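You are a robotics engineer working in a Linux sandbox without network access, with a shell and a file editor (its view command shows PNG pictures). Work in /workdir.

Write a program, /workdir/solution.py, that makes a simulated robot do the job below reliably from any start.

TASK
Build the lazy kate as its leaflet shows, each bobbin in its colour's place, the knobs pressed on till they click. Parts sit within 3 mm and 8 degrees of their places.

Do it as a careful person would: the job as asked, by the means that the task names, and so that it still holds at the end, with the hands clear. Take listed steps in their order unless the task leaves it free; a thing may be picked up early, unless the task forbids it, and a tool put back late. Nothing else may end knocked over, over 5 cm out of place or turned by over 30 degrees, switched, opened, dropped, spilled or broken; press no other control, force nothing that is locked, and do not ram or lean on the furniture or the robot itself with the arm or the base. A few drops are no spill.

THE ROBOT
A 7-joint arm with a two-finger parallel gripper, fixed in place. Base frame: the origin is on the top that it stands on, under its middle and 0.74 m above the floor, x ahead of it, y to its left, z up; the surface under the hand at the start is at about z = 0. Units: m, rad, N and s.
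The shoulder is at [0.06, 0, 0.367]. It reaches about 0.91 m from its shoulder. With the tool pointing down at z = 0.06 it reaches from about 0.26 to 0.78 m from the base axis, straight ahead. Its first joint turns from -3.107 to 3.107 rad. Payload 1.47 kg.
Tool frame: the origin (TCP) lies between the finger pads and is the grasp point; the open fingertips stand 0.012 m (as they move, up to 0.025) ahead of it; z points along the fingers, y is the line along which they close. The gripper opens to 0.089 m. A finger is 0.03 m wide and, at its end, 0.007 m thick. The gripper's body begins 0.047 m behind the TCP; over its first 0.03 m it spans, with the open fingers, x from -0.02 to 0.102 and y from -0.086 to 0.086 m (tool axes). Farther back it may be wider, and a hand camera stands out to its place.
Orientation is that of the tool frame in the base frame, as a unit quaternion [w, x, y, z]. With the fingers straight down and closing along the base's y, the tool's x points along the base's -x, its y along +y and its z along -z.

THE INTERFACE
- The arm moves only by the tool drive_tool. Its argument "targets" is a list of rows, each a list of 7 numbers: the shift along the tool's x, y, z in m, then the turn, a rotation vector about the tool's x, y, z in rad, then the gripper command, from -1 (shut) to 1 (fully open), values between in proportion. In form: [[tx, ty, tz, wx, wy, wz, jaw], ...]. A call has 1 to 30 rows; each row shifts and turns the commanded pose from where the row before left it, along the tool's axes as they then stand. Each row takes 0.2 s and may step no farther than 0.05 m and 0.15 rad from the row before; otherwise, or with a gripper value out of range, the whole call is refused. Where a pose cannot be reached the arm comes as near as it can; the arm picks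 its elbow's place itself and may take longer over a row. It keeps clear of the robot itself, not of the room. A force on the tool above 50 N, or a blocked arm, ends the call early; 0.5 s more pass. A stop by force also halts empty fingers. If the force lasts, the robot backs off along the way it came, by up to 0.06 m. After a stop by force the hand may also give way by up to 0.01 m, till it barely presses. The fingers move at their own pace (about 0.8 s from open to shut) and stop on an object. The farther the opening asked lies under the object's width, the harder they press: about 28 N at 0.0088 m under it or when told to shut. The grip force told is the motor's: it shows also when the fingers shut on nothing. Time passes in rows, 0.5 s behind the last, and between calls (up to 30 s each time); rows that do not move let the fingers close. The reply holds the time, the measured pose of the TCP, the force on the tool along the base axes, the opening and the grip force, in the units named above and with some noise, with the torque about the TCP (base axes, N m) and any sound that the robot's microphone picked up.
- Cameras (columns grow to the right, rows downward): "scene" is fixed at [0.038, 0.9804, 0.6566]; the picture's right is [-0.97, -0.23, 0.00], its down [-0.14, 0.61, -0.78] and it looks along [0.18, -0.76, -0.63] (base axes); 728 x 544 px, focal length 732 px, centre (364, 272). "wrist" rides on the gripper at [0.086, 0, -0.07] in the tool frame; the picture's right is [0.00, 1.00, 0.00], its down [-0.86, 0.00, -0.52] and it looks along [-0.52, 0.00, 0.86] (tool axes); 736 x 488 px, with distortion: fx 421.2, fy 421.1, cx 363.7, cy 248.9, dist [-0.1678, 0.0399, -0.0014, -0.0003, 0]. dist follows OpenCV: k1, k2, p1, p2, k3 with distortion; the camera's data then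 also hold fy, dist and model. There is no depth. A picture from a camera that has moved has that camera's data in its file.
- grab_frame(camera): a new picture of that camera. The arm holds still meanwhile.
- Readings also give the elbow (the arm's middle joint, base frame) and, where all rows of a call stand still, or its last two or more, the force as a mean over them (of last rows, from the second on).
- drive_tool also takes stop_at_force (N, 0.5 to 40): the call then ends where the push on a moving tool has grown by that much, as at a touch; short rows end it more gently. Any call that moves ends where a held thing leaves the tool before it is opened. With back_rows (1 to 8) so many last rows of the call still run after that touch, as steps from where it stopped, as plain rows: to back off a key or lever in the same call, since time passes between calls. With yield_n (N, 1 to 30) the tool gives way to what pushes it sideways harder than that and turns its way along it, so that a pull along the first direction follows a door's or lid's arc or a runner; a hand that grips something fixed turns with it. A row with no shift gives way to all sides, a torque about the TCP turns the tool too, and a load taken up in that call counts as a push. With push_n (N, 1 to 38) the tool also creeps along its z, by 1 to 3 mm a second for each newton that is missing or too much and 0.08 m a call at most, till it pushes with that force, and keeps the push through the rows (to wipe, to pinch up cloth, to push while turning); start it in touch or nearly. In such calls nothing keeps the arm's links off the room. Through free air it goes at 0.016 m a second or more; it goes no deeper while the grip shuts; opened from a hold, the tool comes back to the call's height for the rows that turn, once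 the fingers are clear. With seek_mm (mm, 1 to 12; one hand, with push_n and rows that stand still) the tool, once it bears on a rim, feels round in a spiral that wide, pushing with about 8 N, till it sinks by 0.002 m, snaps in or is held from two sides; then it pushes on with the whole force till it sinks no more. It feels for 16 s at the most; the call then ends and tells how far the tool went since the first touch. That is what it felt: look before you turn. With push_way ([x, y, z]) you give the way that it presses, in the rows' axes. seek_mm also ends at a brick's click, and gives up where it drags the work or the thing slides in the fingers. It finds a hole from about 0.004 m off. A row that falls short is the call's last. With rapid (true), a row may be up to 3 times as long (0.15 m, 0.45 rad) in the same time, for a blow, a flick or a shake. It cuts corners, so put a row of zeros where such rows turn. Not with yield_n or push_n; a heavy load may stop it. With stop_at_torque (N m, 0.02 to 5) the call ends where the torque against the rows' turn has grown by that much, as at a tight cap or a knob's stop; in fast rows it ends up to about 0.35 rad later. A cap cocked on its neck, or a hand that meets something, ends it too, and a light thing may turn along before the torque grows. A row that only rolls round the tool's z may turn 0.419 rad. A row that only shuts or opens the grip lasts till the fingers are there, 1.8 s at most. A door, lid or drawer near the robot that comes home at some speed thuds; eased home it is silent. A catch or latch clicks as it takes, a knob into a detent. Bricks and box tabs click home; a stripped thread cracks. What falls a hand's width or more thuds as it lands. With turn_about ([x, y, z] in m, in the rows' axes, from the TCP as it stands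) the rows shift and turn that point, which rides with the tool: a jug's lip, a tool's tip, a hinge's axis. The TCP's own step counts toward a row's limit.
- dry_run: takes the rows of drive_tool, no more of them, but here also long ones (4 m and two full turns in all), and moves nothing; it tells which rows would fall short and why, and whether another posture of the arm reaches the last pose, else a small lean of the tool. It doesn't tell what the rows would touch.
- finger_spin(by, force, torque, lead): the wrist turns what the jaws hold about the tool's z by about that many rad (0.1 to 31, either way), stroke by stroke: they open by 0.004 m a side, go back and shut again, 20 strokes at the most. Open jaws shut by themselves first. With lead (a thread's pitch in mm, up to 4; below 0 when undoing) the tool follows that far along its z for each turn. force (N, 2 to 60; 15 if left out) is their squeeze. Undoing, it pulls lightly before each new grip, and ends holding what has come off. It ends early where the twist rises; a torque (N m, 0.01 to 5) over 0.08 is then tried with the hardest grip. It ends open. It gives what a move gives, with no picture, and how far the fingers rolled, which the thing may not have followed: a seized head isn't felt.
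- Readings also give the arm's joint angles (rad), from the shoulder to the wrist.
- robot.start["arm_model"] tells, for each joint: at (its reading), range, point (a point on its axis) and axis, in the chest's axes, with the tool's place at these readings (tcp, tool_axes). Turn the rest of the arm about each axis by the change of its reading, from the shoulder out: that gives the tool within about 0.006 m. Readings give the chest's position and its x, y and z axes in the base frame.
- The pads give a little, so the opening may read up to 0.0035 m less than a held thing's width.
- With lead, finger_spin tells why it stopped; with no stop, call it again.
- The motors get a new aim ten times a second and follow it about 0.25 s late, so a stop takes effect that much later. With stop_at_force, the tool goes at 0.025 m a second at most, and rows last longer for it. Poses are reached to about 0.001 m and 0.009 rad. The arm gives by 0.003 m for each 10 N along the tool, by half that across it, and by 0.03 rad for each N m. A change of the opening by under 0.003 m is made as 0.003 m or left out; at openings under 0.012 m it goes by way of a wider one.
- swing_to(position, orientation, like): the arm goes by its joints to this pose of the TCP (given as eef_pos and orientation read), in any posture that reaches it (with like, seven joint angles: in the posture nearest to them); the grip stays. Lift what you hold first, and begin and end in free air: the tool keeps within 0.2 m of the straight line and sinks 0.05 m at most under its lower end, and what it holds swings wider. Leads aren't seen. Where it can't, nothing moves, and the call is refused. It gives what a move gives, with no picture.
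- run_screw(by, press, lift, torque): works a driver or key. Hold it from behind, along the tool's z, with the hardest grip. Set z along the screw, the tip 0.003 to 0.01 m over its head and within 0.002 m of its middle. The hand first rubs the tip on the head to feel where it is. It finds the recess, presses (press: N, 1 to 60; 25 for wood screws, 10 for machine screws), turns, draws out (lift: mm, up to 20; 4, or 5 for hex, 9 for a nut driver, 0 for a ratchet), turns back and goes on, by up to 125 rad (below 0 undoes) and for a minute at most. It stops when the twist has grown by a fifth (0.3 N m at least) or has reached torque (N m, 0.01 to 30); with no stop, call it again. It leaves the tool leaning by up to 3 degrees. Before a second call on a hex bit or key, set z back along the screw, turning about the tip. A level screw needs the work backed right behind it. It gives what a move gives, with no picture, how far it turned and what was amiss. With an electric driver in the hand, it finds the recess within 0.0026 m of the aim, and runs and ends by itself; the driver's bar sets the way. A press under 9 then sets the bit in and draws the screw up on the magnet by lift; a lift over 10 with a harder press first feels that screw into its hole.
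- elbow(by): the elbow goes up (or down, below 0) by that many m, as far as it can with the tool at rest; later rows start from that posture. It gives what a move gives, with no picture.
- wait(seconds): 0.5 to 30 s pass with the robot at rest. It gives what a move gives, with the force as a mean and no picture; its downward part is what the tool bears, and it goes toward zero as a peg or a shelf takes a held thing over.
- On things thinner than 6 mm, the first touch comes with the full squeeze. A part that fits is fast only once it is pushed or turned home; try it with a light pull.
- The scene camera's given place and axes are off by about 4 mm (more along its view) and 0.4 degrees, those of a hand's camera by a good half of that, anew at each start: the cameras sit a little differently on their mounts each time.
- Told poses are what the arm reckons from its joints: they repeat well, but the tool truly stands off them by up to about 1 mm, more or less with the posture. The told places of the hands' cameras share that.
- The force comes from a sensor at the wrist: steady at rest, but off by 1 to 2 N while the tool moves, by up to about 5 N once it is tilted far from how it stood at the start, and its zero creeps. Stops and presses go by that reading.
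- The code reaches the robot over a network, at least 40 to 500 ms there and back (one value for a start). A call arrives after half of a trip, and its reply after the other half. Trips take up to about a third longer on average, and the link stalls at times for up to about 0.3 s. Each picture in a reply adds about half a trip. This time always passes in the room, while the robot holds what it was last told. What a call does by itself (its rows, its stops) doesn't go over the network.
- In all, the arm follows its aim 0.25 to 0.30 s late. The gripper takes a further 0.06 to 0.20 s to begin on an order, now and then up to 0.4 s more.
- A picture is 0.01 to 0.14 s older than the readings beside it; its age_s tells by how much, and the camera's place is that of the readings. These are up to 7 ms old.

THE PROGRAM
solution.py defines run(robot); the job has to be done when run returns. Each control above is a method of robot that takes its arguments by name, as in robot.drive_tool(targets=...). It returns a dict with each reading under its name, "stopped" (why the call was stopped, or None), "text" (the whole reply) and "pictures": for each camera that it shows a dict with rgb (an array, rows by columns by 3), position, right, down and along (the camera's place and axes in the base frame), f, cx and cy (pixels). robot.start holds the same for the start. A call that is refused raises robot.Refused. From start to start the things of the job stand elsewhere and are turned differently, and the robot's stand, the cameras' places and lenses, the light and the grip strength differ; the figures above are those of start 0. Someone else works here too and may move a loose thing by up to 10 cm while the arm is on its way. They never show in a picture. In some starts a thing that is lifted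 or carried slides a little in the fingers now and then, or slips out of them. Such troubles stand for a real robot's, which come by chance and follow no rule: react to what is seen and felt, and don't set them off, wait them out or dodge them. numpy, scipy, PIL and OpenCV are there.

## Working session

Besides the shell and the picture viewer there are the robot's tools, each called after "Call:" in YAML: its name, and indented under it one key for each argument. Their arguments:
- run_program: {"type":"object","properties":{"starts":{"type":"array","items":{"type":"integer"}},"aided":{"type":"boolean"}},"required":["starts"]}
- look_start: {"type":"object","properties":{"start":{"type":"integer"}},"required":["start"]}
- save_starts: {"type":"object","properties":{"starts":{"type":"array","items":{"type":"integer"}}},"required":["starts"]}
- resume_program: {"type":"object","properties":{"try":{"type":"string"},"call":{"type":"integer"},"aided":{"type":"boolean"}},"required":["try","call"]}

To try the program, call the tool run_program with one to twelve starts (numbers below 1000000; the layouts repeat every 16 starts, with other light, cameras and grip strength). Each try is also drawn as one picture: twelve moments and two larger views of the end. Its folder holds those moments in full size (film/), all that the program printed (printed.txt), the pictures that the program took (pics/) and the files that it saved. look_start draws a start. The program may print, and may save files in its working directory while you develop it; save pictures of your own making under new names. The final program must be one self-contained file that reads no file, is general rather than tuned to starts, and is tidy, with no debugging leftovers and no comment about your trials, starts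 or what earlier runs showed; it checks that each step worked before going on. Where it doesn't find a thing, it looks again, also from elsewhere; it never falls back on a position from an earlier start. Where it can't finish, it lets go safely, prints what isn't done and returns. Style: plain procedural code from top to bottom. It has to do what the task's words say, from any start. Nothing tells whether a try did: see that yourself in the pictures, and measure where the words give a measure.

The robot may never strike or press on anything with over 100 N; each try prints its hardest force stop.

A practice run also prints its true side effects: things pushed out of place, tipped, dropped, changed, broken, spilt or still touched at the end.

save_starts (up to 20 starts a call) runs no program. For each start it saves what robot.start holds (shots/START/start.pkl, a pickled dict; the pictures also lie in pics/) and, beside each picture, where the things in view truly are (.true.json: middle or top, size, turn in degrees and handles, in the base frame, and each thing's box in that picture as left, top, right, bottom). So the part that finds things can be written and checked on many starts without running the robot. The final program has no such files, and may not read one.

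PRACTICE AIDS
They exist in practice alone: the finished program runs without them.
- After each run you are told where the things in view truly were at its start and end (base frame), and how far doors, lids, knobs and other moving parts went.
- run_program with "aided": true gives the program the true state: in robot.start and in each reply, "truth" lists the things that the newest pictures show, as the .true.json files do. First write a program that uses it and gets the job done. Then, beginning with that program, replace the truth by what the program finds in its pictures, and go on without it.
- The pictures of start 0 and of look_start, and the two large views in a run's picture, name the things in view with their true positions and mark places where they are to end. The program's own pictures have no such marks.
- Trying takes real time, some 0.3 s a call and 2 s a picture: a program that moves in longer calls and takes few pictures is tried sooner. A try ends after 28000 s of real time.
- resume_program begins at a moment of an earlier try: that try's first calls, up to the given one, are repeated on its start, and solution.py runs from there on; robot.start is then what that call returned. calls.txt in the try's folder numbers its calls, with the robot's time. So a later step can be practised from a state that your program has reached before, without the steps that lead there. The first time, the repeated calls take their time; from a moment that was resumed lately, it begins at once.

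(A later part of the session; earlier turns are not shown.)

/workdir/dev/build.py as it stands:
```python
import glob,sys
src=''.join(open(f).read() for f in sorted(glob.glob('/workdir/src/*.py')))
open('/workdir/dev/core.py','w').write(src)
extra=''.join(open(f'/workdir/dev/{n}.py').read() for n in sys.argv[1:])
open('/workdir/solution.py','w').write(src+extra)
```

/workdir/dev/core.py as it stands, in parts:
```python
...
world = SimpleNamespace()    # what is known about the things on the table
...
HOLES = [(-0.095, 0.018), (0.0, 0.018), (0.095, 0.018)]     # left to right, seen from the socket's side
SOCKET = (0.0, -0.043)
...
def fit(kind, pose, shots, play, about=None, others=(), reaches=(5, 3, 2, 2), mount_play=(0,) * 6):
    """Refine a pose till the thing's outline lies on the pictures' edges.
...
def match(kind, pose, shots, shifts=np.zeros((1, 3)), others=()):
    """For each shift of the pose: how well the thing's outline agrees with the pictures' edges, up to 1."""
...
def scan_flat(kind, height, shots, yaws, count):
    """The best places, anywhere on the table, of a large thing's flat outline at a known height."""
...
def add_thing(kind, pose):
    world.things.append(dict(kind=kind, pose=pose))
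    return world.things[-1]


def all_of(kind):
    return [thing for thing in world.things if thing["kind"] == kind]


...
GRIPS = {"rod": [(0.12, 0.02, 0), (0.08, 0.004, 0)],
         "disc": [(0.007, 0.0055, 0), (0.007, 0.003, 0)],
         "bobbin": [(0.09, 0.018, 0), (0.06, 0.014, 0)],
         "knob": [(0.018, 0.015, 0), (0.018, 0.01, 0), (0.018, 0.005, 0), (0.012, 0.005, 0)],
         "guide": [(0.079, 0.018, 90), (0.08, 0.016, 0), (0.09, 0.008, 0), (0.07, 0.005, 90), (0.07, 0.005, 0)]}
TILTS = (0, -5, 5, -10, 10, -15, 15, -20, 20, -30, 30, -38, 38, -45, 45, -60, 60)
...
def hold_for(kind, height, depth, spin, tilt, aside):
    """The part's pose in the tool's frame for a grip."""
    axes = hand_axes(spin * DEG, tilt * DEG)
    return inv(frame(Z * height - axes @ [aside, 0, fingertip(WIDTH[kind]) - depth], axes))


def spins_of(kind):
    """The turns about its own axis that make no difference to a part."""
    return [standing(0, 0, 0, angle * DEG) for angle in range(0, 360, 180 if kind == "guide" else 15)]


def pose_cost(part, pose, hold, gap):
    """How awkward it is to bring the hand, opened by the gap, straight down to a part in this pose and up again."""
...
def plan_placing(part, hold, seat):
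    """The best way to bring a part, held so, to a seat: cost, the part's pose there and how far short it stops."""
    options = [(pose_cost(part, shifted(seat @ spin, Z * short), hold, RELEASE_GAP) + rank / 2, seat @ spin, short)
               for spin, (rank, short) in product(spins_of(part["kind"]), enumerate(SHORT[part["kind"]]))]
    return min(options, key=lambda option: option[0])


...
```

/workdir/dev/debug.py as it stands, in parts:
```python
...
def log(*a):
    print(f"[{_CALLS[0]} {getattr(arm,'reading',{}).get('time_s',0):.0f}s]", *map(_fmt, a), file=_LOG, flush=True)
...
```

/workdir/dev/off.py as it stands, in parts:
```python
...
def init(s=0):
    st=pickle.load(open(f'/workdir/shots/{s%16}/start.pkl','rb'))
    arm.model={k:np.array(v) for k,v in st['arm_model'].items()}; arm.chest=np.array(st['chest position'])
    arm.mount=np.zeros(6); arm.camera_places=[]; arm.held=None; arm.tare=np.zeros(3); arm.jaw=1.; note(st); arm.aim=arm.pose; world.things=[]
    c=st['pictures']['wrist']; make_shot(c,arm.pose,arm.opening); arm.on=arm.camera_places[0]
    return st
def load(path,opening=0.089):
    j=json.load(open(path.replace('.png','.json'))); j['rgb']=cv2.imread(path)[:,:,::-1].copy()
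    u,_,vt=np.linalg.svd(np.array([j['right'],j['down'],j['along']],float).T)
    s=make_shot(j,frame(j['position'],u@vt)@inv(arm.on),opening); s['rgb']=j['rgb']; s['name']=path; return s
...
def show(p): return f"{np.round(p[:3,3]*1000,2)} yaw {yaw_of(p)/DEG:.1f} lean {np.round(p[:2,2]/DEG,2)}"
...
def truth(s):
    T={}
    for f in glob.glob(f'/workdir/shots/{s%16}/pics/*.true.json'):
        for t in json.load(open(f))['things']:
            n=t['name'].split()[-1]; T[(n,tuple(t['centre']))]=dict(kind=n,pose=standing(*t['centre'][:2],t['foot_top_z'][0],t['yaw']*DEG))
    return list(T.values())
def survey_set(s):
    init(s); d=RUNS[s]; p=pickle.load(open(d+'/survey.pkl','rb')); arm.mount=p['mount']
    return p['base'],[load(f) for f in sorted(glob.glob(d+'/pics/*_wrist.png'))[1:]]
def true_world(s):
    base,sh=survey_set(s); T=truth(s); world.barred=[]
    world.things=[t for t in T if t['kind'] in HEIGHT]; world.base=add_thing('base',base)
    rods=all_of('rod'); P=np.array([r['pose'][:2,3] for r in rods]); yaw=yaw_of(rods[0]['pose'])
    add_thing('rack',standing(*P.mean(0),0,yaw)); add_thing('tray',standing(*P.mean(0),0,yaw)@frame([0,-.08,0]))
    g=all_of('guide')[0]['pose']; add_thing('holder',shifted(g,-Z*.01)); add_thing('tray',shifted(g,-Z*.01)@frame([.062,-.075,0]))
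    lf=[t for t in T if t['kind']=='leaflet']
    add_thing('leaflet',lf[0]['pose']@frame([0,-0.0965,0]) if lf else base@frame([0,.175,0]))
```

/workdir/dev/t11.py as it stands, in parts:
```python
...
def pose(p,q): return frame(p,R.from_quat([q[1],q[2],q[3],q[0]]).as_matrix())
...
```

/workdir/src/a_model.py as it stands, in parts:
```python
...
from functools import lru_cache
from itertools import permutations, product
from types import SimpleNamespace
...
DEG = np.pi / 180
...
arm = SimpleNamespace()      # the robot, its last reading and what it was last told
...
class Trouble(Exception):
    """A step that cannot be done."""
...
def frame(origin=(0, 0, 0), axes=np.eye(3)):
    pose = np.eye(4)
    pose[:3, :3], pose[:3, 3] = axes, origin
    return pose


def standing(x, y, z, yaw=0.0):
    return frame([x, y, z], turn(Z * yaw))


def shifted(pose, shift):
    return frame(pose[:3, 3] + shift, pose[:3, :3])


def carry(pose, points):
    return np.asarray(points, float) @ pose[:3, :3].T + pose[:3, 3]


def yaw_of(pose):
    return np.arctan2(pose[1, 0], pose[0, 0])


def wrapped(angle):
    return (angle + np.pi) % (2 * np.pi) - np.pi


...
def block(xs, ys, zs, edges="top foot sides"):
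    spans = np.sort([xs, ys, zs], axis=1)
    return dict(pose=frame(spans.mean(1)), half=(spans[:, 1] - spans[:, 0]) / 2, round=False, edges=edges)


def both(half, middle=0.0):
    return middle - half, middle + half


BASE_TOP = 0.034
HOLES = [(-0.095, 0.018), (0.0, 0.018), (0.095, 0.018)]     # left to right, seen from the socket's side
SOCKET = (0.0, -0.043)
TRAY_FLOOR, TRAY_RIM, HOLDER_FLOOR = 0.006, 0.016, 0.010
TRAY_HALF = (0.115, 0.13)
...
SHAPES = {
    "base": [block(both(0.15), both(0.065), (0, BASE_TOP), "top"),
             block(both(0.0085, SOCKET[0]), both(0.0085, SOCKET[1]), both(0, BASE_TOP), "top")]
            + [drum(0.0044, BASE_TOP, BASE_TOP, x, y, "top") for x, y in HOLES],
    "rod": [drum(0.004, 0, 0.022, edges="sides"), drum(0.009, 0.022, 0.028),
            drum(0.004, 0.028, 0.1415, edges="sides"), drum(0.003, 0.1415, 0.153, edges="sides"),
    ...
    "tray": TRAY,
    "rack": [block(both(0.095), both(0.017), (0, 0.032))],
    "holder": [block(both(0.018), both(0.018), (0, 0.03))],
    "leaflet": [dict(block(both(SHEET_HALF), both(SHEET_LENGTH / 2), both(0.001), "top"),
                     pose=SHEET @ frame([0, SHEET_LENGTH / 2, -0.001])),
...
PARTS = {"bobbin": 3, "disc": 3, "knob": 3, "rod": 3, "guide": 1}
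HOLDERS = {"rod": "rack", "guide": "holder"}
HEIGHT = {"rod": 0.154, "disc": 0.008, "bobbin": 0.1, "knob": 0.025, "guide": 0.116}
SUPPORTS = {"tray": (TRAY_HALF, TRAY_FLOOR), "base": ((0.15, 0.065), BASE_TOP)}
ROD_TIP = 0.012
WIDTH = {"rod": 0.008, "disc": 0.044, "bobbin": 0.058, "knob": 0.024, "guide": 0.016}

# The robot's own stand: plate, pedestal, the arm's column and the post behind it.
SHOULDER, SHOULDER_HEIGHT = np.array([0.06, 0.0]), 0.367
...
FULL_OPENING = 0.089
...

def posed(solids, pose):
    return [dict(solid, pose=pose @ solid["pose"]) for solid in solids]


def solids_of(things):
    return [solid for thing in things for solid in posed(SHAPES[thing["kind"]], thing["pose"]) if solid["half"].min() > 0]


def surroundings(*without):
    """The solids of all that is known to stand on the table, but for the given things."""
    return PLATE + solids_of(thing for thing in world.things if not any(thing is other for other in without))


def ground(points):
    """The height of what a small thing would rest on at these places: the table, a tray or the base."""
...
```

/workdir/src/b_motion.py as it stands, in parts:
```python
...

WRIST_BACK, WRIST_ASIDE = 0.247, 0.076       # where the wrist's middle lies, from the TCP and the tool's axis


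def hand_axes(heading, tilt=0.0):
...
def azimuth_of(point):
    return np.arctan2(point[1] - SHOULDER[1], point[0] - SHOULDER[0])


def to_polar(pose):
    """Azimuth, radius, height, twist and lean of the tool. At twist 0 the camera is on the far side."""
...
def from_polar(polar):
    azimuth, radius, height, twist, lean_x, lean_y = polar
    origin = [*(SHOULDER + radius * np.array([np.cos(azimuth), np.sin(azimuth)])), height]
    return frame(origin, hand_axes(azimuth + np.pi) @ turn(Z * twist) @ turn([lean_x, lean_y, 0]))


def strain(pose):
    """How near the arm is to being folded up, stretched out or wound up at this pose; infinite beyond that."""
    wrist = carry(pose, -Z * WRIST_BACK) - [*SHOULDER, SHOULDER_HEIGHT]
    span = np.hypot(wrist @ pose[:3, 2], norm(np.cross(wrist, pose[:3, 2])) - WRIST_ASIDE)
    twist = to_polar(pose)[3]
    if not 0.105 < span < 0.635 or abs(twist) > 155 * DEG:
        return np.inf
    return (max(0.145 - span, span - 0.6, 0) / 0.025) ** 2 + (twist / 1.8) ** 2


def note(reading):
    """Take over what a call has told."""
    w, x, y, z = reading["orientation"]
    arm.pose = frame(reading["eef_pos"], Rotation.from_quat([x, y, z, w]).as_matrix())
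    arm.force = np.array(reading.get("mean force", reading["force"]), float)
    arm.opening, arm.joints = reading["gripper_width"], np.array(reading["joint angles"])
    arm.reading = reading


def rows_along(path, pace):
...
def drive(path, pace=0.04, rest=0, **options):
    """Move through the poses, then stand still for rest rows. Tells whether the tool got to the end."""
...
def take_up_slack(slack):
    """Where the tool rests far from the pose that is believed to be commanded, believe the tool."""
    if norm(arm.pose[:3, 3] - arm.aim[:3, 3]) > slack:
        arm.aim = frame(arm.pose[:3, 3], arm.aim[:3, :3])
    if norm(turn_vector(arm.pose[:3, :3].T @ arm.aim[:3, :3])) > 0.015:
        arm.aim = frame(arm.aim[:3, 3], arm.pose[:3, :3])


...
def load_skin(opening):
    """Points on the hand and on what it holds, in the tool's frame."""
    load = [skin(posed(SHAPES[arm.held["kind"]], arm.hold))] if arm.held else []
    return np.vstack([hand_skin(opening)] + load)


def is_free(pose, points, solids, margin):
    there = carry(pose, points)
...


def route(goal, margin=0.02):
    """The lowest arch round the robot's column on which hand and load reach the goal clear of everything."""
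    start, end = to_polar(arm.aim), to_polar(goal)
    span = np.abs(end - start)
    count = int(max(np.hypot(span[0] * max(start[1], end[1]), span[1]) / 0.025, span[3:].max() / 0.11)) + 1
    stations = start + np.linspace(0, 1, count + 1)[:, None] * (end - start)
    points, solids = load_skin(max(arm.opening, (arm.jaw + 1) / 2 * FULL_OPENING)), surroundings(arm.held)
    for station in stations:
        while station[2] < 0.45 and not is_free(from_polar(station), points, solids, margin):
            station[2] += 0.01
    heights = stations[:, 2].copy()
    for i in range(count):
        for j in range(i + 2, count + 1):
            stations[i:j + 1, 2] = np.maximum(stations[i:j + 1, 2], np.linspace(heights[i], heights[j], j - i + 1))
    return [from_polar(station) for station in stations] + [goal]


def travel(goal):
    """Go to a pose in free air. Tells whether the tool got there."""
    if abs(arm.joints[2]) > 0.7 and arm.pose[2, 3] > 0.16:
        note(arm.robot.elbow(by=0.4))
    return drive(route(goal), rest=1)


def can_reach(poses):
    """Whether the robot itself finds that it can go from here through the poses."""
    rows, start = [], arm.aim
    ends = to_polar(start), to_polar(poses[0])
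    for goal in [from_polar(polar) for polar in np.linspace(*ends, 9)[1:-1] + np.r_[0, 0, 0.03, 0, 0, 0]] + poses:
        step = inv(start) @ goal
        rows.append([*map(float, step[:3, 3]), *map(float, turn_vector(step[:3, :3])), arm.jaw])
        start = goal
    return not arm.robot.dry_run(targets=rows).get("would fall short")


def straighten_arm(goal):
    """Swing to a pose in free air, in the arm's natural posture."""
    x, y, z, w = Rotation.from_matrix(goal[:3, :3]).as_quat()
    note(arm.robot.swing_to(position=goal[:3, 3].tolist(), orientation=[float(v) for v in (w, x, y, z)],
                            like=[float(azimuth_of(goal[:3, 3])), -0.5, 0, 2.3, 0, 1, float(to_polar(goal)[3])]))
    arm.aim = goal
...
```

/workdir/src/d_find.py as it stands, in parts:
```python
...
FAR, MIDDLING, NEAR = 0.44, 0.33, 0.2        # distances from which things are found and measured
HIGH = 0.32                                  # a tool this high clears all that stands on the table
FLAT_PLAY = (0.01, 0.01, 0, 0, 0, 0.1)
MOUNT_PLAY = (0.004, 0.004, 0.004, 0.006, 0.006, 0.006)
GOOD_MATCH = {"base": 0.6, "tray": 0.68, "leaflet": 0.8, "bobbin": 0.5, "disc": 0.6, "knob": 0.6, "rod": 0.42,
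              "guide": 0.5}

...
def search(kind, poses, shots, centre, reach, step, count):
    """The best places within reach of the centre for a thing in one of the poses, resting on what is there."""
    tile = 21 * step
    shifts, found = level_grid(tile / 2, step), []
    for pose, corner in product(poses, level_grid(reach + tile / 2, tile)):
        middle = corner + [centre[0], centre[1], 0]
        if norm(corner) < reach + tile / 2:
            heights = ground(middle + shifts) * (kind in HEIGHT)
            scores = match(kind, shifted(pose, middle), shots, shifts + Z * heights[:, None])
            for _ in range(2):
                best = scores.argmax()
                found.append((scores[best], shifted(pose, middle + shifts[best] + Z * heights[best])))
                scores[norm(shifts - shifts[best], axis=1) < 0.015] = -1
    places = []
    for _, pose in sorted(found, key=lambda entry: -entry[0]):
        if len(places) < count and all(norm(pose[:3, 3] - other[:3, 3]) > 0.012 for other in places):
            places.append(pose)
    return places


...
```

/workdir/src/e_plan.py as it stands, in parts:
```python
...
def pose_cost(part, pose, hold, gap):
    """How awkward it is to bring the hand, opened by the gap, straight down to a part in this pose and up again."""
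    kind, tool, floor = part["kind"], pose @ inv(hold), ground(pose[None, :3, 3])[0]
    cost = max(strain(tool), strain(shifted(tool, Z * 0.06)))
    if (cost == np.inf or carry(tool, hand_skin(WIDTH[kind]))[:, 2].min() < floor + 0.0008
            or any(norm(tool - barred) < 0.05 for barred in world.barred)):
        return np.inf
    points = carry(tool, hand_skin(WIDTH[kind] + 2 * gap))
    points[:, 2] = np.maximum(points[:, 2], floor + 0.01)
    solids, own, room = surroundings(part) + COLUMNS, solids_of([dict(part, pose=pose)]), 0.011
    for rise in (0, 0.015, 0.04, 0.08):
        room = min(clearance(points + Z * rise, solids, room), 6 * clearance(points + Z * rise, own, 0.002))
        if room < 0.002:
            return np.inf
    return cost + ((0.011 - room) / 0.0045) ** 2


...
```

View /workdir/dev/a.png

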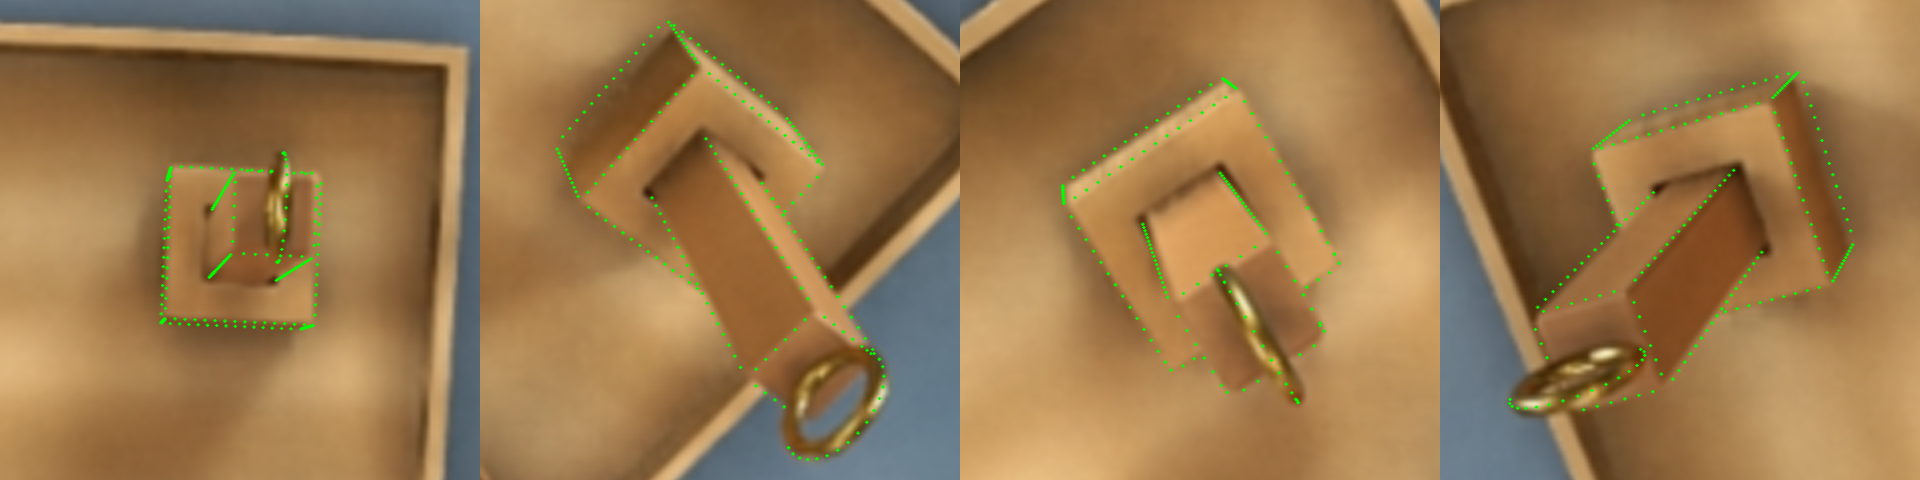

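```bash
cd /workdir && python3 - <<'E'
import pickle,numpy as np
np.set_printoptions(precision=4,suppress=True,linewidth=150)
st=pickle.load(open('shots/0/start.pkl','rb'))
for k,v in st['arm_model'].items(): print(k,np.array(v))
E
sed -n '199,235p' runs/010_start0/log.txt | grep -v taken | cut -c1-200; cat dev/t10.py
```

```text
at [ 0.931  -0.1672  0.1056  2.2703  0.0203  1.0379 -2.1167]
range [[-3.0543  3.0543]
 [-2.0246  2.0595]
 [-3.0543  3.0543]
 [-0.0524  3.1591]
 [-3.0543  3.0543]
 [-1.6581  3.1067]
 [-3.0543  3.0543]]
point [[ 0.06    0.      0.    ]
 [ 0.06    0.      0.    ]
 [ 0.0309 -0.0391  0.289 ]
 [ 0.0572  0.0055  0.2976]
 [ 0.2295  0.292   0.1903]
 [ 0.2295  0.292   0.1903]
 [ 0.2689  0.3569  0.0932]]
axis [[ 0.      0.      1.    ]
 [-0.8022  0.5971  0.    ]
 [-0.0993 -0.1335  0.9861]
 [-0.8598  0.5104 -0.0175]
 [ 0.4472  0.7359 -0.5084]
 [-0.8546  0.5193  0.    ]
 [-0.0002 -0.0004 -1.    ]]
slides [False False False False False False False]
tcp [ 0.2689  0.3569 -0.0566]
tool_axes [[-1.      0.0001  0.0002]
 [ 0.0001  1.     -0.0004]
 [-0.0002 -0.0004 -1.    ]]
[287 616s]   ! elbow None {'out of reach, approached as far as the arm can': 'row 1'}
[291 623s]   ! drive_tool stopped in row 4: the force on the tool changed by as much as was asked; the commanded pose now lies on the row's line, as far along as the tool got {'stopped in row 4': "the
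[291 624s] probe False [-0.05, 0.39, -1.04] [0.7, -0.4, -0.1]
[294 629s] probe True [0.15, -1.11, -6.84] [0.5, -0.2, -0.4]
[295 629s]   ! drive_tool None {'out of reach, approached as far as the arm can': "row 2 (row 2: the arm would meet the robot's body; short by 0.003 m and 0.0 rad)"}
[295 630s] down False [-1.17, -0.95, 0.76] [0.4, -0.3, 2.1] bot's body; short by 0.003 m and 0.0 rad) joints allow a turn about the tool's z of: [4.014, 0.0] chest position: [0.0, -0.0002, 0.3671] che
[296 632s] press 154.66 [0.22, -0.95, 8.05] : [-0.0411, 0.2529, 0.2461] joints allow a turn about the tool's z of: [4.014, 0.0] chest position: [0.0, -0.0002, 0.3671] chest axes: [[1.0, 0.0, 0.0001], 
[297 633s] press 154.56 [0.37, -0.74, 7.93] : [-0.0411, 0.2529, 0.2461] joints allow a turn about the tool's z of: [4.014, 0.0] chest position: [0.0, -0.0002, 0.3671] chest axes: [[1.0, 0.0, 0.0001], 
[298 635s] press 154.56 [0.41, -0.66, 7.89] : [-0.0411, 0.2529, 0.2461] joints allow a turn about the tool's z of: [4.014, 0.0] chest position: [0.0, -0.0002, 0.3671] chest axes: [[1.0, 0.0, 0.0001], 
[299 636s] press 154.56 [0.42, -0.68, 7.89] : [-0.0411, 0.2529, 0.2461] joints allow a turn about the tool's z of: [4.014, 0.0] chest position: [0.0, -0.0002, 0.3671] chest axes: [[1.0, 0.0, 0.0001], 
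[300 638s] press 154.56 [0.41, -0.66, 7.91] : [-0.0411, 0.2529, 0.2461] joints allow a turn about the tool's z of: [4.014, 0.0] chest position: [0.0, -0.0002, 0.3671] chest axes: [[1.0, 0.0, 0.0001], 
[301 640s] press 154.56 [0.41, -0.63, 7.9] : [-0.0411, 0.2529, 0.2461] joints allow a turn about the tool's z of: [4.014, 0.0] chest position: [0.0, -0.0002, 0.3671] chest axes: [[1.0, 0.0, 0.0001], [
[302 642s] press 154.56 [0.38, -0.67, 7.87] : [-0.0411, 0.2529, 0.2461] joints allow a turn about the tool's z of: [4.014, 0.0] chest position: [0.0, -0.0002, 0.3671] chest axes: [[1.0, 0.0, 0.0001], 
[303 643s] press 154.56 [0.39, -0.66, 7.87] : [-0.0411, 0.2529, 0.2461] joints allow a turn about the tool's z of: [4.014, 0.0] chest position: [0.0, -0.0002, 0.3671] chest axes: [[1.0, 0.0, 0.0001], 
[304 645s] press 154.46 [0.43, -0.67, 7.86] : [-0.0411, 0.2529, 0.2461] joints allow a turn about the tool's z of: [4.014, 0.0] chest position: [0.0, -0.0002, 0.3671] chest axes: [[1.0, 0.0, 0.0001], 
[305 646s] press 154.46 [0.39, -0.66, 7.87] : [-0.0411, 0.2529, 0.2461] joints allow a turn about the tool's z of: [4.014, 0.0] chest position: [0.0, -0.0002, 0.3671] chest axes: [[1.0, 0.0, 0.0001], 
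[306 648s] press 154.46 [0.34, -0.64, 7.93] : [-0.0411, 0.2529, 0.2461] joints allow a turn about the tool's z of: [4.014, 0.0] chest position: [0.0, -0.0002, 0.3671] chest axes: [[1.0, 0.0, 0.0001], 
[307 650s] press 154.46 [0.33, -0.64, 7.94] : [-0.0411, 0.2529, 0.2461] joints allow a turn about the tool's z of: [4.014, 0.0] chest position: [0.0, -0.0002, 0.3671] chest axes: [[1.0, 0.0, 0.0001], 
[309 653s] let go , -0.984] elbow: [-0.0421, 0.2622, 0.269] joints allow a turn about the tool's z of: [4.014, 0.0] chest position: [0.0, -0.0002, 0.3671] chest axes: [[1.0, 0.0, 0.0], [0.0, 1.0, 0.0]
[311 654s] check True [-0.51, 0.17, 1.02]
[311 654s] STEP ('knob', 2)
[312 654s]   ! elbow None {'out of reach, approached as far as the arm can': 'row 1'}
[323 687s]   ! drive_tool None {'out of reach, approached as far as the arm can': "row 1 (row 1: the arm would meet the robot's body; short by 0.01 m and 0.07 rad)"}
[325 688s]   ! elbow None {'out of reach, approached as far as the arm can': 'row 1'}
[327 692s] hold knob 0.74 [-1.62, -0.84, 0.18] [0.03, -0.27, -0.0]
[327 692s] base 0.93 [-0.35, -0.03, 0.0]
[327 692s] rod top False [0.0, 0.0, -0.0]
[328 692s]   ! elbow None {'out of reach, approached as far as the arm can': 'row 1'}
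[329 694s]   ! drive_tool None {'out of reach, approached as far as the arm can': "row 4 (row 4: the arm would meet the robot's body; short by 0.004 m and 0.0 rad)"}
[330 696s]   ! drive_tool None {'out of reach, approached as far as the arm can': "row 1 (row 1: the arm would meet the robot's body; short by 0.009 m and 0.0 rad)"}
[331 699s] probe False [1.33, -3.77, 20.33] [0.1, -0.4, -0.5]
[333 700s]   ! drive_tool None {'out of reach, approached as far as the arm can': "row 1 (row 1: the arm would meet the robot's body; short by 0.004 m and 0.0 rad)"}
[334 703s] probe False [1.34, -2.57, 18.91] [0.1, -0.2, -0.5]
from off import *
for s in map(int,sys.argv[1:]):
    true_world(s); B=world.base['pose']; out=[]; t=time.process_time()
    for kind,z in (('rod',.012),('disc',.04),('bobbin',.048),('knob',.154),('guide',.012)):
        for part,xy in zip(all_of(kind),HOLES if kind!='guide' else [SOCKET]):
            goal=B@frame([*xy,z]); c,hold,gap=plan_grip(part,goal)
            if hold is None: out.append(f'{kind}:NONE')
            else:
                tool=part['pose']@inv(hold); c2,g2,short=plan_placing(part,hold,goal); t2=g2@inv(hold)
                out.append(f"{kind[0]}:{c:.1f}"+(f"(t{np.degrees(np.arctan2(-hold[0,2],-hold[2,2])):.0f},tip{(carry(inv(hold),[0,0,fingertip(WIDTH[kind])]))[2]*1000:.0f},tw{to_polar(tool)[3]/DEG:.0f},{to_polar(t2)[3]/DEG:.0f},g{gap*1000:.0f}"+(f",ring{abs(hold[1,0]):.0f},s{short*1000:.0f})" if kind=='guide' else ')') if c>2.8 or kind=='guide' else ''))
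            part['pose']=goal
    print(s,f'{time.process_time()-t:.0f}s',' '.join(out),flush=True)
```

```bash
cd /workdir && python3 - <<'E'
import re
def sub(path, old, new, count=1):
    s=open(path).read()
    assert old in s, (path, old)
    open(path,'w').write(s.replace(old,new,count))
sub('src/a_model.py','''    "rack": [block(both(0.095), both(0.017), (0, 0.032))],
    "holder": [block(both(0.018), both(0.018), (0, 0.03))],
''','''    "rack": [block(both(0.095), both(0.017), (0, 0.026))],
    "holder": [block(both(0.018), both(0.018), (0, 0.024))],
''')
sub('src/a_model.py','TRAY_FLOOR, TRAY_RIM, HOLDER_FLOOR = 0.006, 0.016, 0.010','TRAY_FLOOR, TRAY_RIM = 0.006, 0.016')
sub('src/a_model.py','''def both(half, middle=0.0):
    return middle - half, middle + half
''','''def both(half, middle=0.0):
    return middle - half, middle + half


def posed(solids, pose):
    return [dict(solid, pose=pose @ solid["pose"]) for solid in solids]
''')
sub('src/a_model.py','''def posed(solids, pose):
    return [dict(solid, pose=pose @ solid["pose"]) for solid in solids]


def solids_of''','def solids_of')
sub('src/a_model.py','''HOLDERS = {"rod": "rack", "guide": "holder"}
''','''HOLDERS = {"rod": "rack", "guide": "holder"}
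SLOTS = {"rack": [frame([x, 0, 0.004]) for x in (-0.07, 0, 0.07)], "holder": [frame([0, 0, 0.004])]}
SHAPES.update({"filled " + holder: SHAPES[holder] + [solid for slot in SLOTS[holder] for solid in posed(SHAPES[kind], slot)]
               for kind, holder in HOLDERS.items()})
SEAT_HEIGHT = {"rod": 0.012, "disc": 0.042, "bobbin": 0.05, "knob": 0.154, "guide": 0.012}
''')
sub('src/b_motion.py','''def strain(pose):
    """How near the arm is to being folded up, stretched out or wound up at this pose; infinite beyond that."""
    wrist = carry(pose, -Z * WRIST_BACK) - [*SHOULDER, SHOULDER_HEIGHT]
    span = np.hypot(wrist @ pose[:3, 2], norm(np.cross(wrist, pose[:3, 2])) - WRIST_ASIDE)
    twist = to_polar(pose)[3]
    if not 0.105 < span < 0.635 or abs(twist) > 155 * DEG:
        return np.inf
    return (max(0.145 - span, span - 0.6, 0) / 0.025) ** 2 + (twist / 1.8) ** 2
''','''def span_of(pose):
    """The distance from the shoulder to the wrist, with the tool in this pose."""
    wrist = carry(pose, -Z * WRIST_BACK) - [*SHOULDER, SHOULDER_HEIGHT]
    return np.hypot(wrist @ pose[:3, 2], norm(np.cross(wrist, pose[:3, 2])) - WRIST_ASIDE)


def strain(pose):
    """How near the arm is to being folded up, stretched out or wound up at this pose; infinite beyond that."""
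    span, twist = span_of(pose), to_polar(pose)[3]
    if not 0.134 < span < 0.635 or abs(twist) > 155 * DEG:
        return np.inf
    return (max(0.16 - span, span - 0.6, 0) / 0.016) ** 2 + (twist / 1.8) ** 2
''')
sub('src/e_plan.py','cost = max(strain(tool), strain(shifted(tool, Z * 0.06)))','cost = max(strain(shifted(tool, Z * rise)) for rise in (0, 0.03, 0.06))')
sub('dev/off.py',"add_thing('rack',standing(*P.mean(0),0,yaw))","add_thing('rack',standing(*P.mean(0),0.006,yaw))")
sub('dev/off.py',"add_thing('holder',shifted(g,-Z*.01))","add_thing('holder',shifted(g,-Z*.004))")
sub('dev/t10.py',"('disc',.04),('bobbin',.048)","('disc',.042),('bobbin',.05)")
s=open('src/f_handle.py').read(); s=re.sub(r'SEAT_HEIGHT = .*\n','',s); open('src/f_handle.py','w').write(s)
E
python3 dev/build.py debug; cd dev; (python3 t10.py 0 1 2 3 4 5 6 7 > /tmp/a.txt & python3 t10.py 8 9 10 11 12 13 14 15 > /tmp/b.txt; wait); cat /tmp/a.txt /tmp/b.txt
```

```text
0 10s r:0.0 r:0.0 r:0.0 d:0.3 d:2.0 d:0.2 b:0.0 b:0.0 b:0.0 k:2.6 k:0.8 k:1.2 g:1.7(t-0,tip61,tw54,61,g9,ring1,s14)
1 14s r:0.0 r:0.0 r:0.0 d:0.2 d:0.0 d:1.4 b:0.0 b:0.0 b:0.0 k:1.1 k:0.7 k:0.7 g:4.2(t5,tip61,tw63,28,g9,ring1,s14)
2 11s r:0.0 r:0.0 r:0.0 d:0.2 d:0.0 d:0.1 b:0.0 b:0.0 b:0.0 k:0.7 k:0.7 k:0.7 g:3.9(t5,tip61,tw55,28,g9,ring1,s14)
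3 20s r:0.0 r:0.0 r:0.0 d:0.5 d:2.6 d:0.0 b:0.0 b:0.0 b:0.0 k:1.8 k:3.0(t-0,tip8,tw48,-4,g9) k:3.5(t20,tip13,tw-15,-5,g9) g:1.6(t-0,tip61,tw61,50,g9,ring1,s14)
4 27s r:0.0 r:0.0 r:0.0 d:0.2 d:0.0 d:0.7 b:0.0 b:0.0 b:0.0 k:2.0 k:3.0(t-0,tip8,tw-15,-5,g4) k:2.6 g:1.5(t-0,tip61,tw62,30,g9,ring1,s14)
5 19s r:0.0 r:0.0 r:0.0 d:0.1 d:0.0 d:0.2 b:0.0 b:0.0 b:0.0 k:0.7 k:0.7 k:2.8(t-0,tip8,tw19,-4,g9) g:5.2(t10,tip65,tw49,2,g9,ring1,s14)
6 16s r:0.0 r:0.0 r:0.0 d:3.5(t-0,tip1,tw-40,1,g9) d:0.0 d:0.0 b:0.0 b:0.0 b:0.0 k:0.7 k:0.7 g:5.5(t10,tip65,tw54,-9,g9,ring1,s14)
7 36s r:0.0 r:0.6 r:1.9 d:0.1 d:1.1 d:2.2 b:0.0 b:0.7 b:1.8 k:0.7 k:0.9 k:2.1 g:9.1(t15,tip67,tw61,48,g9,ring1,s14)
8 12s r:0.0 r:0.0 r:0.0 d:0.2 d:0.0 d:2.1 b:0.0 b:0.0 b:0.0 k:1.2 k:0.7 g:3.6(t5,tip61,tw59,30,g9,ring1,s14)
9 16s r:0.0 r:0.0 r:0.0 d:0.4 d:0.0 d:2.1 b:0.0 b:0.0 b:0.0 k:2.6 k:2.5 g:3.1(t-15,tip62,tw65,59,g9,ring1,s0)
10 20s r:0.0 r:0.0 r:0.0 d:0.1 d:0.1 d:0.0 b:0.0 b:0.0 b:0.0 k:0.7 k:0.7 k:2.9(t-0,tip13,tw-68,-0,g9) g:5.6(t10,tip65,tw53,9,g9,ring1,s14)
11 11s r:0.0 r:0.0 r:0.0 d:0.2 d:1.1 d:0.0 b:0.0 b:0.0 b:0.0 k:1.9 k:0.7 k:0.7 g:2.6(t-0,tip61,tw55,25,g9,ring1,s14)
12 16s r:0.0 r:0.0 r:0.0 d:0.3 d:0.1 d:0.3 b:0.0 b:0.7 b:0.0 k:2.9(t10,tip7,tw-38,3,g9) k:2.1 k:3.1(t15,tip8,tw-14,2,g9) g:7.3(t-30,tip63,tw66,65,g9,ring1,s0)
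13 33s r:0.0 r:0.0 r:0.0 d:5.8(t-0,tip1,tw-29,2,g4) d:0.6 d:0.5 b:0.0 b:2.5 b:0.0 k:6.4(t20,tip13,tw-57,2,g4) k:2.1 k:2.6 guide:NONE
14 15s r:0.0 r:0.0 r:0.0 d:0.3 d:0.0 d:0.1 b:0.0 b:0.0 b:0.0 k:1.8 k:2.9(t5,tip9,tw-60,-7,g9) k:0.7 g:1.4(t-0,tip61,tw57,29,g9,ring1,s14)
15 16s r:0.0 r:0.6 r:0.0 d:0.1 d:0.6 d:0.5 b:0.0 b:0.5 b:0.0 k:0.7 k:1.5 k:0.7 g:7.6(t15,tip67,tw50,4,g9,ring1,s14)
```

```bash
cd /workdir && git status 2>/dev/null | head -3; grep -n "span_of\|SEAT_HEIGHT =\|filled" src/*.py | cut -c1-140; cat > dev/t13.py <<'E'
from off import *
true_world(13); B=world.base['pose']
g=all_of('guide')[0]; print(show(g['pose']), 'socket',carry(B,[*SOCKET,0]), norm(carry(B,[*SOCKET,0])[:2]-SHOULDER), show(B))
for kind in ('rod','disc','bobbin','knob'):
    for part,xy in zip(all_of(kind),HOLES): part['pose']=B@frame([*xy,SEAT_HEIGHT[kind]])
seat=B@frame([*SOCKET,.012])
for grip in GRIPS['guide']:
    for tilt in TILTS:
        hold=hold_for('guide',*grip,tilt,0)
        a=min(pose_cost(g,g['pose'],hold@sp,.009) for sp in spins_of('guide')); b=plan_placing(g,hold,seat)[0]
        if a<np.inf: print(grip,tilt,round(a,1),round(b,1))
E
cd dev && python3 t13.py
```

```text
src/a_model.py:123:SHAPES.update({"filled " + holder: SHAPES[holder] + [solid for slot in SLOTS[holder] for solid in posed(SHAPES[kind], slo
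src/a_model.py:125:SEAT_HEIGHT = {"rod": 0.012, "disc": 0.042, "bobbin": 0.05, "knob": 0.154, "guide": 0.012}
src/b_motion.py:32:def span_of(pose):
src/b_motion.py:40:    span, twist = span_of(pose), to_polar(pose)[3]
[812. 279.  10.] yaw -135.0 lean [0. 0.] socket [0.45123194 0.11235692 0.        ] 0.4070460760988684 [480.2   80.58   0.  ] yaw -137.7 lean [0. 0.]
(0.08, 0.016, 0) -30 2.6 inf
(0.08, 0.016, 0) -38 0.3 inf
(0.08, 0.016, 0) -45 0.1 inf
(0.08, 0.016, 0) -60 0.1 inf
(0.09, 0.008, 0) -30 1.6 inf
(0.09, 0.008, 0) -38 0.1 inf
(0.09, 0.008, 0) -45 0.1 inf
(0.09, 0.008, 0) 45 2.3 inf
(0.09, 0.008, 0) -60 0.1 inf
(0.09, 0.008, 0) 60 2.3 inf
(0.07, 0.005, 0) -30 1.8 inf
(0.07, 0.005, 0) -38 0.1 inf
(0.07, 0.005, 0) 38 2.3 inf
(0.07, 0.005, 0) -45 0.1 inf
(0.07, 0.005, 0) 45 2.3 inf
(0.07, 0.005, 0) -60 0.1 inf
(0.07, 0.005, 0) 60 2.3 inf
```

```bash
cd /workdir && git init -q 2>/dev/null; cat > .gitignore <<'E'
runs/
shots/
start0/
*.png
__pycache__/
E
git add -A >/dev/null 2>&1; git -c user.name=me -c user.email=me@x commit -qm "first pipeline" 2>&1 | tail -1
python3 - <<'E'
import re
def sub(path, old, new, count=1):
    s=open(path).read()
    assert old in s, (path, old)
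    open(path,'w').write(s.replace(old,new,count))
s=open('src/b_motion.py').read()
i=s.index('def route(goal')
s=s[:i]+'''def route(goal, margin=0.02):
    """The lowest arch round the robot's column on which hand and load reach the goal clear of everything."""
    start, end = to_polar(arm.aim), to_polar(goal)
    way = np.abs(end - start)
    count = int(max(np.hypot(way[0] * max(start[1], end[1]), way[1]) / 0.025, way[3:].max() / 0.11)) + 1
    stations = start + np.linspace(0, 1, count + 1)[:, None] * (end - start)
    points, solids = load_skin(max(arm.opening, (arm.jaw + 1) / 2 * FULL_OPENING)), surroundings(arm.held)
    for last_pass in (False, False, True):
        for station in stations:
            while station[2] < 0.45 and not is_free(from_polar(station), points, solids, margin):
                station[2] += 0.01
        heights = stations[:, 2].copy()
        for i, j in combinations(range(count + 1), 2):
            stations[i:j + 1, 2] = np.maximum(stations[i:j + 1, 2], np.linspace(heights[i], heights[j], j - i + 1))
        for station in stations[1:-1] if not last_pass else ():
            while span_of(from_polar(station)) < 0.155 and station[1] < 0.5:
                station[1] += 0.005
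            while span_of(from_polar(station)) > 0.62 and station[1] > 0.3:
                station[1] -= 0.005
    return [from_polar(station) for station in stations] + [goal]


def elbow_aside():
    """How far the elbow has swung out of the upright plane through the shoulder and the wrist."""
    azimuth = azimuth_of(carry(arm.pose, -Z * WRIST_BACK))
    return abs((np.array(arm.reading["elbow"][:2]) - SHOULDER) @ [-np.sin(azimuth), np.cos(azimuth)])


def travel(goal):
    """Go to a pose in free air."""
    if not drive(route(goal), rest=1) and norm(arm.pose[:3, 3] - goal[:3, 3]) > 0.005:
        world.barred.append(goal)
        raise Trouble("the arm did not get to where it was sent")
    if elbow_aside() > 0.12:
        log("elbow aside", elbow_aside(), arm.joints)
        note(arm.robot.elbow(by=0.4))
        log("  now", elbow_aside(), arm.joints)


def straighten_arm(goal):
    """Swing to a pose high in free air, in the arm's natural posture."""
    x, y, z, w = Rotation.from_matrix(goal[:3, :3]).as_quat()
    note(arm.robot.swing_to(position=goal[:3, 3].tolist(), orientation=[float(v) for v in (w, x, y, z)],
                            like=[float(azimuth_of(goal[:3, 3])), -0.5, 0, 2.3, 0, 1, float(to_polar(goal)[3])]))
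    arm.aim = goal
    take_up_slack(0.0015)


def rise_clear():
    """Bring the hand high above the table, and the arm into its natural posture."""
    goal = from_polar([to_polar(arm.aim)[0], 0.36, 0.45, 0, 0, 0])
    drive(route(goal), rest=1)
    if arm.pose[2, 3] > HIGH:
        straighten_arm(goal)
'''
s=s.replace('''WRIST_BACK, WRIST_ASIDE = 0.247, 0.076       # where the wrist's middle lies, from the TCP and the tool's axis
''','''WRIST_BACK, WRIST_ASIDE = 0.247, 0.076       # where the wrist's middle lies, from the TCP and the tool's axis
HIGH = 0.32                                  # a tool this high clears all that stands on the table
''')
s=s.replace('''    arm.reading = reading
''','''    arm.reading = reading
    arm.clicked |= any(word in str(reading.get("heard")) for word in ("snap", "click"))
''')
open('src/b_motion.py','w').write(s)
sub('src/a_model.py','from itertools import permutations, product','from itertools import combinations, permutations, product')
sub('src/d_find.py','HIGH = 0.32                                  # a tool this high clears all that stands on the table\n','')
sub('src/d_find.py','''"rod": 0.42,
              "guide": 0.5}''','''"rod": 0.42,
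              "guide": 0.4, "filled rack": 0.42, "filled holder": 0.42}''')
sub('src/d_find.py','heights = ground(middle + shifts) * (kind in HEIGHT)','heights = ground(middle + shifts)')
sub('dev/off.py','arm.held=None;','arm.held=None; arm.clicked=False;')
E
cat > dev/t14.py <<'E'
from off import *
for s in map(int,sys.argv[1:]):
    base,sh=survey_set(s); world.things=[dict(kind='base',pose=base)]; T=truth(s); out=[]
    for views in (sh[7:10],sh[10:13]):
        f=scan_flat('tray',TRAY_RIM,views,np.arange(0,180,3)*DEG,1)
        tray=fit('tray',f[0][1],views,FLAT_PLAY,reaches=(6,4,2)); world.things.append(dict(kind='tray',pose=tray))
        for kind,h in HOLDERS.items():
            k='filled '+h; t=time.process_time()
            c=search(k,[standing(0,0,0,yaw_of(tray)+q*np.pi/2) for q in (0,1)],views,tray[:3,3],0.13,0.002,3)
            o=[]
            for p in c:
                p=fit(k,p,views,FLAT_PLAY,reaches=(3,2))
                x=min((x for x in T if x['kind']==kind),key=lambda x:norm(p[:2,3]-x['pose'][:2,3]))
                good=norm(p[:2,3]-x['pose'][:2,3])<.006
                o.append(f"{match(k,p,views)[0]:.2f}"+(f"*({wrapped(2*(yaw_of(p)-yaw_of(x['pose'])))/2/DEG:.0f})" if good else ''))
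            out.append(f"{h} "+' '.join(o))
    print(s,' | '.join(out),flush=True)
E
python3 dev/build.py debug; cd dev; (python3 t14.py 0 1 2 3 4 5 6 7 > /tmp/a.txt & python3 t14.py 8 9 10 11 12 13 14 15 > /tmp/b.txt; wait); cat /tmp/a.txt /tmp/b.txt
```

```text
bash: line 65: git: command not found
0 rack 0.13 0.11 0.11 | holder 0.53*(0) 0.10 0.13 | rack 0.56*(0) 0.41*(0) 0.39*(0) | holder 0.20 0.20 0.18
1 rack 0.09 0.09 0.09 | holder 0.46*(0) 0.12 0.08 | rack 0.52*(0) 0.36*(0) 0.35*(0) | holder 0.27 0.21 0.19
2 rack 0.14 0.09 0.14 | holder 0.52*(-0) 0.25 0.18 | rack 0.53*(-0) 0.33*(-0) 0.35*(-0) | holder 0.24 0.21 0.21
3 rack 0.11 0.10 0.09 | holder 0.45*(0) 0.22 0.03 | rack 0.49*(-1) 0.33*(-0) 0.31*(-1) | holder 0.21 0.19 0.20
4 rack 0.15 0.15 0.12 | holder 0.59*(-0) 0.15 0.18 | rack 0.58*(-0) 0.38*(-0) 0.38*(-1) | holder 0.24 0.20 0.20
5 rack 0.14 0.13 0.12 | holder 0.52*(1) 0.26 0.16 | rack 0.51*(-0) 0.36*(-0) 0.35*(0) | holder 0.21 0.19 0.19
6 rack 0.12 0.11 0.10 | holder 0.53*(-0) 0.16 0.17 | rack 0.53*(0) 0.36*(1) 0.34*(0) | holder 0.24 0.24 0.25
7 rack 0.14 0.13 0.12 | holder 0.43*(-1) 0.19 0.24 | rack 0.53*(-1) 0.37*(-1) 0.33*(-0) | holder 0.18 0.22 0.19
8 rack 0.12 0.12 0.09 | holder 0.45*(-0) 0.24 0.04 | rack 0.48*(-0) 0.32*(-0) 0.31*(-0) | holder 0.25 0.23 0.19
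9 rack 0.13 0.11 0.14 | holder 0.48*(0) 0.21 0.20 | rack 0.51*(-0) 0.32*(-0) 0.31*(-0) | holder 0.16 0.19 0.18
10 rack 0.13 0.12 0.13 | holder 0.45*(0) 0.12 0.20 | rack 0.54*(-0) 0.36*(-0) 0.32*(-0) | holder 0.14 0.18 0.22
11 rack 0.15 0.13 0.15 | holder 0.71*(-0) 0.21 0.19 | rack 0.57*(0) 0.41*(-0) 0.37*(0) | holder 0.19 0.20 0.25
12 rack 0.10 0.13 0.12 | holder 0.47*(0) 0.20 0.05 | rack 0.60*(-0) 0.41*(-0) 0.41*(-0) | holder 0.26 0.23 0.22
13 rack 0.12 0.14 0.11 | holder 0.55*(0) 0.11 0.20 | rack 0.54*(0) 0.40*(0) 0.35*(0) | holder 0.19 0.17 0.21
14 rack 0.15 0.13 0.10 | holder 0.52*(-0) 0.16 0.17 | rack 0.58*(0) 0.40*(0) 0.37*(0) | holder 0.20 0.22 0.20
15 rack 0.10 0.10 0.08 | holder 0.50*(1) 0.12 0.19 | rack 0.52*(-0) 0.34*(-0) 0.34*(-0) | holder 0.30 0.23 0.24
```

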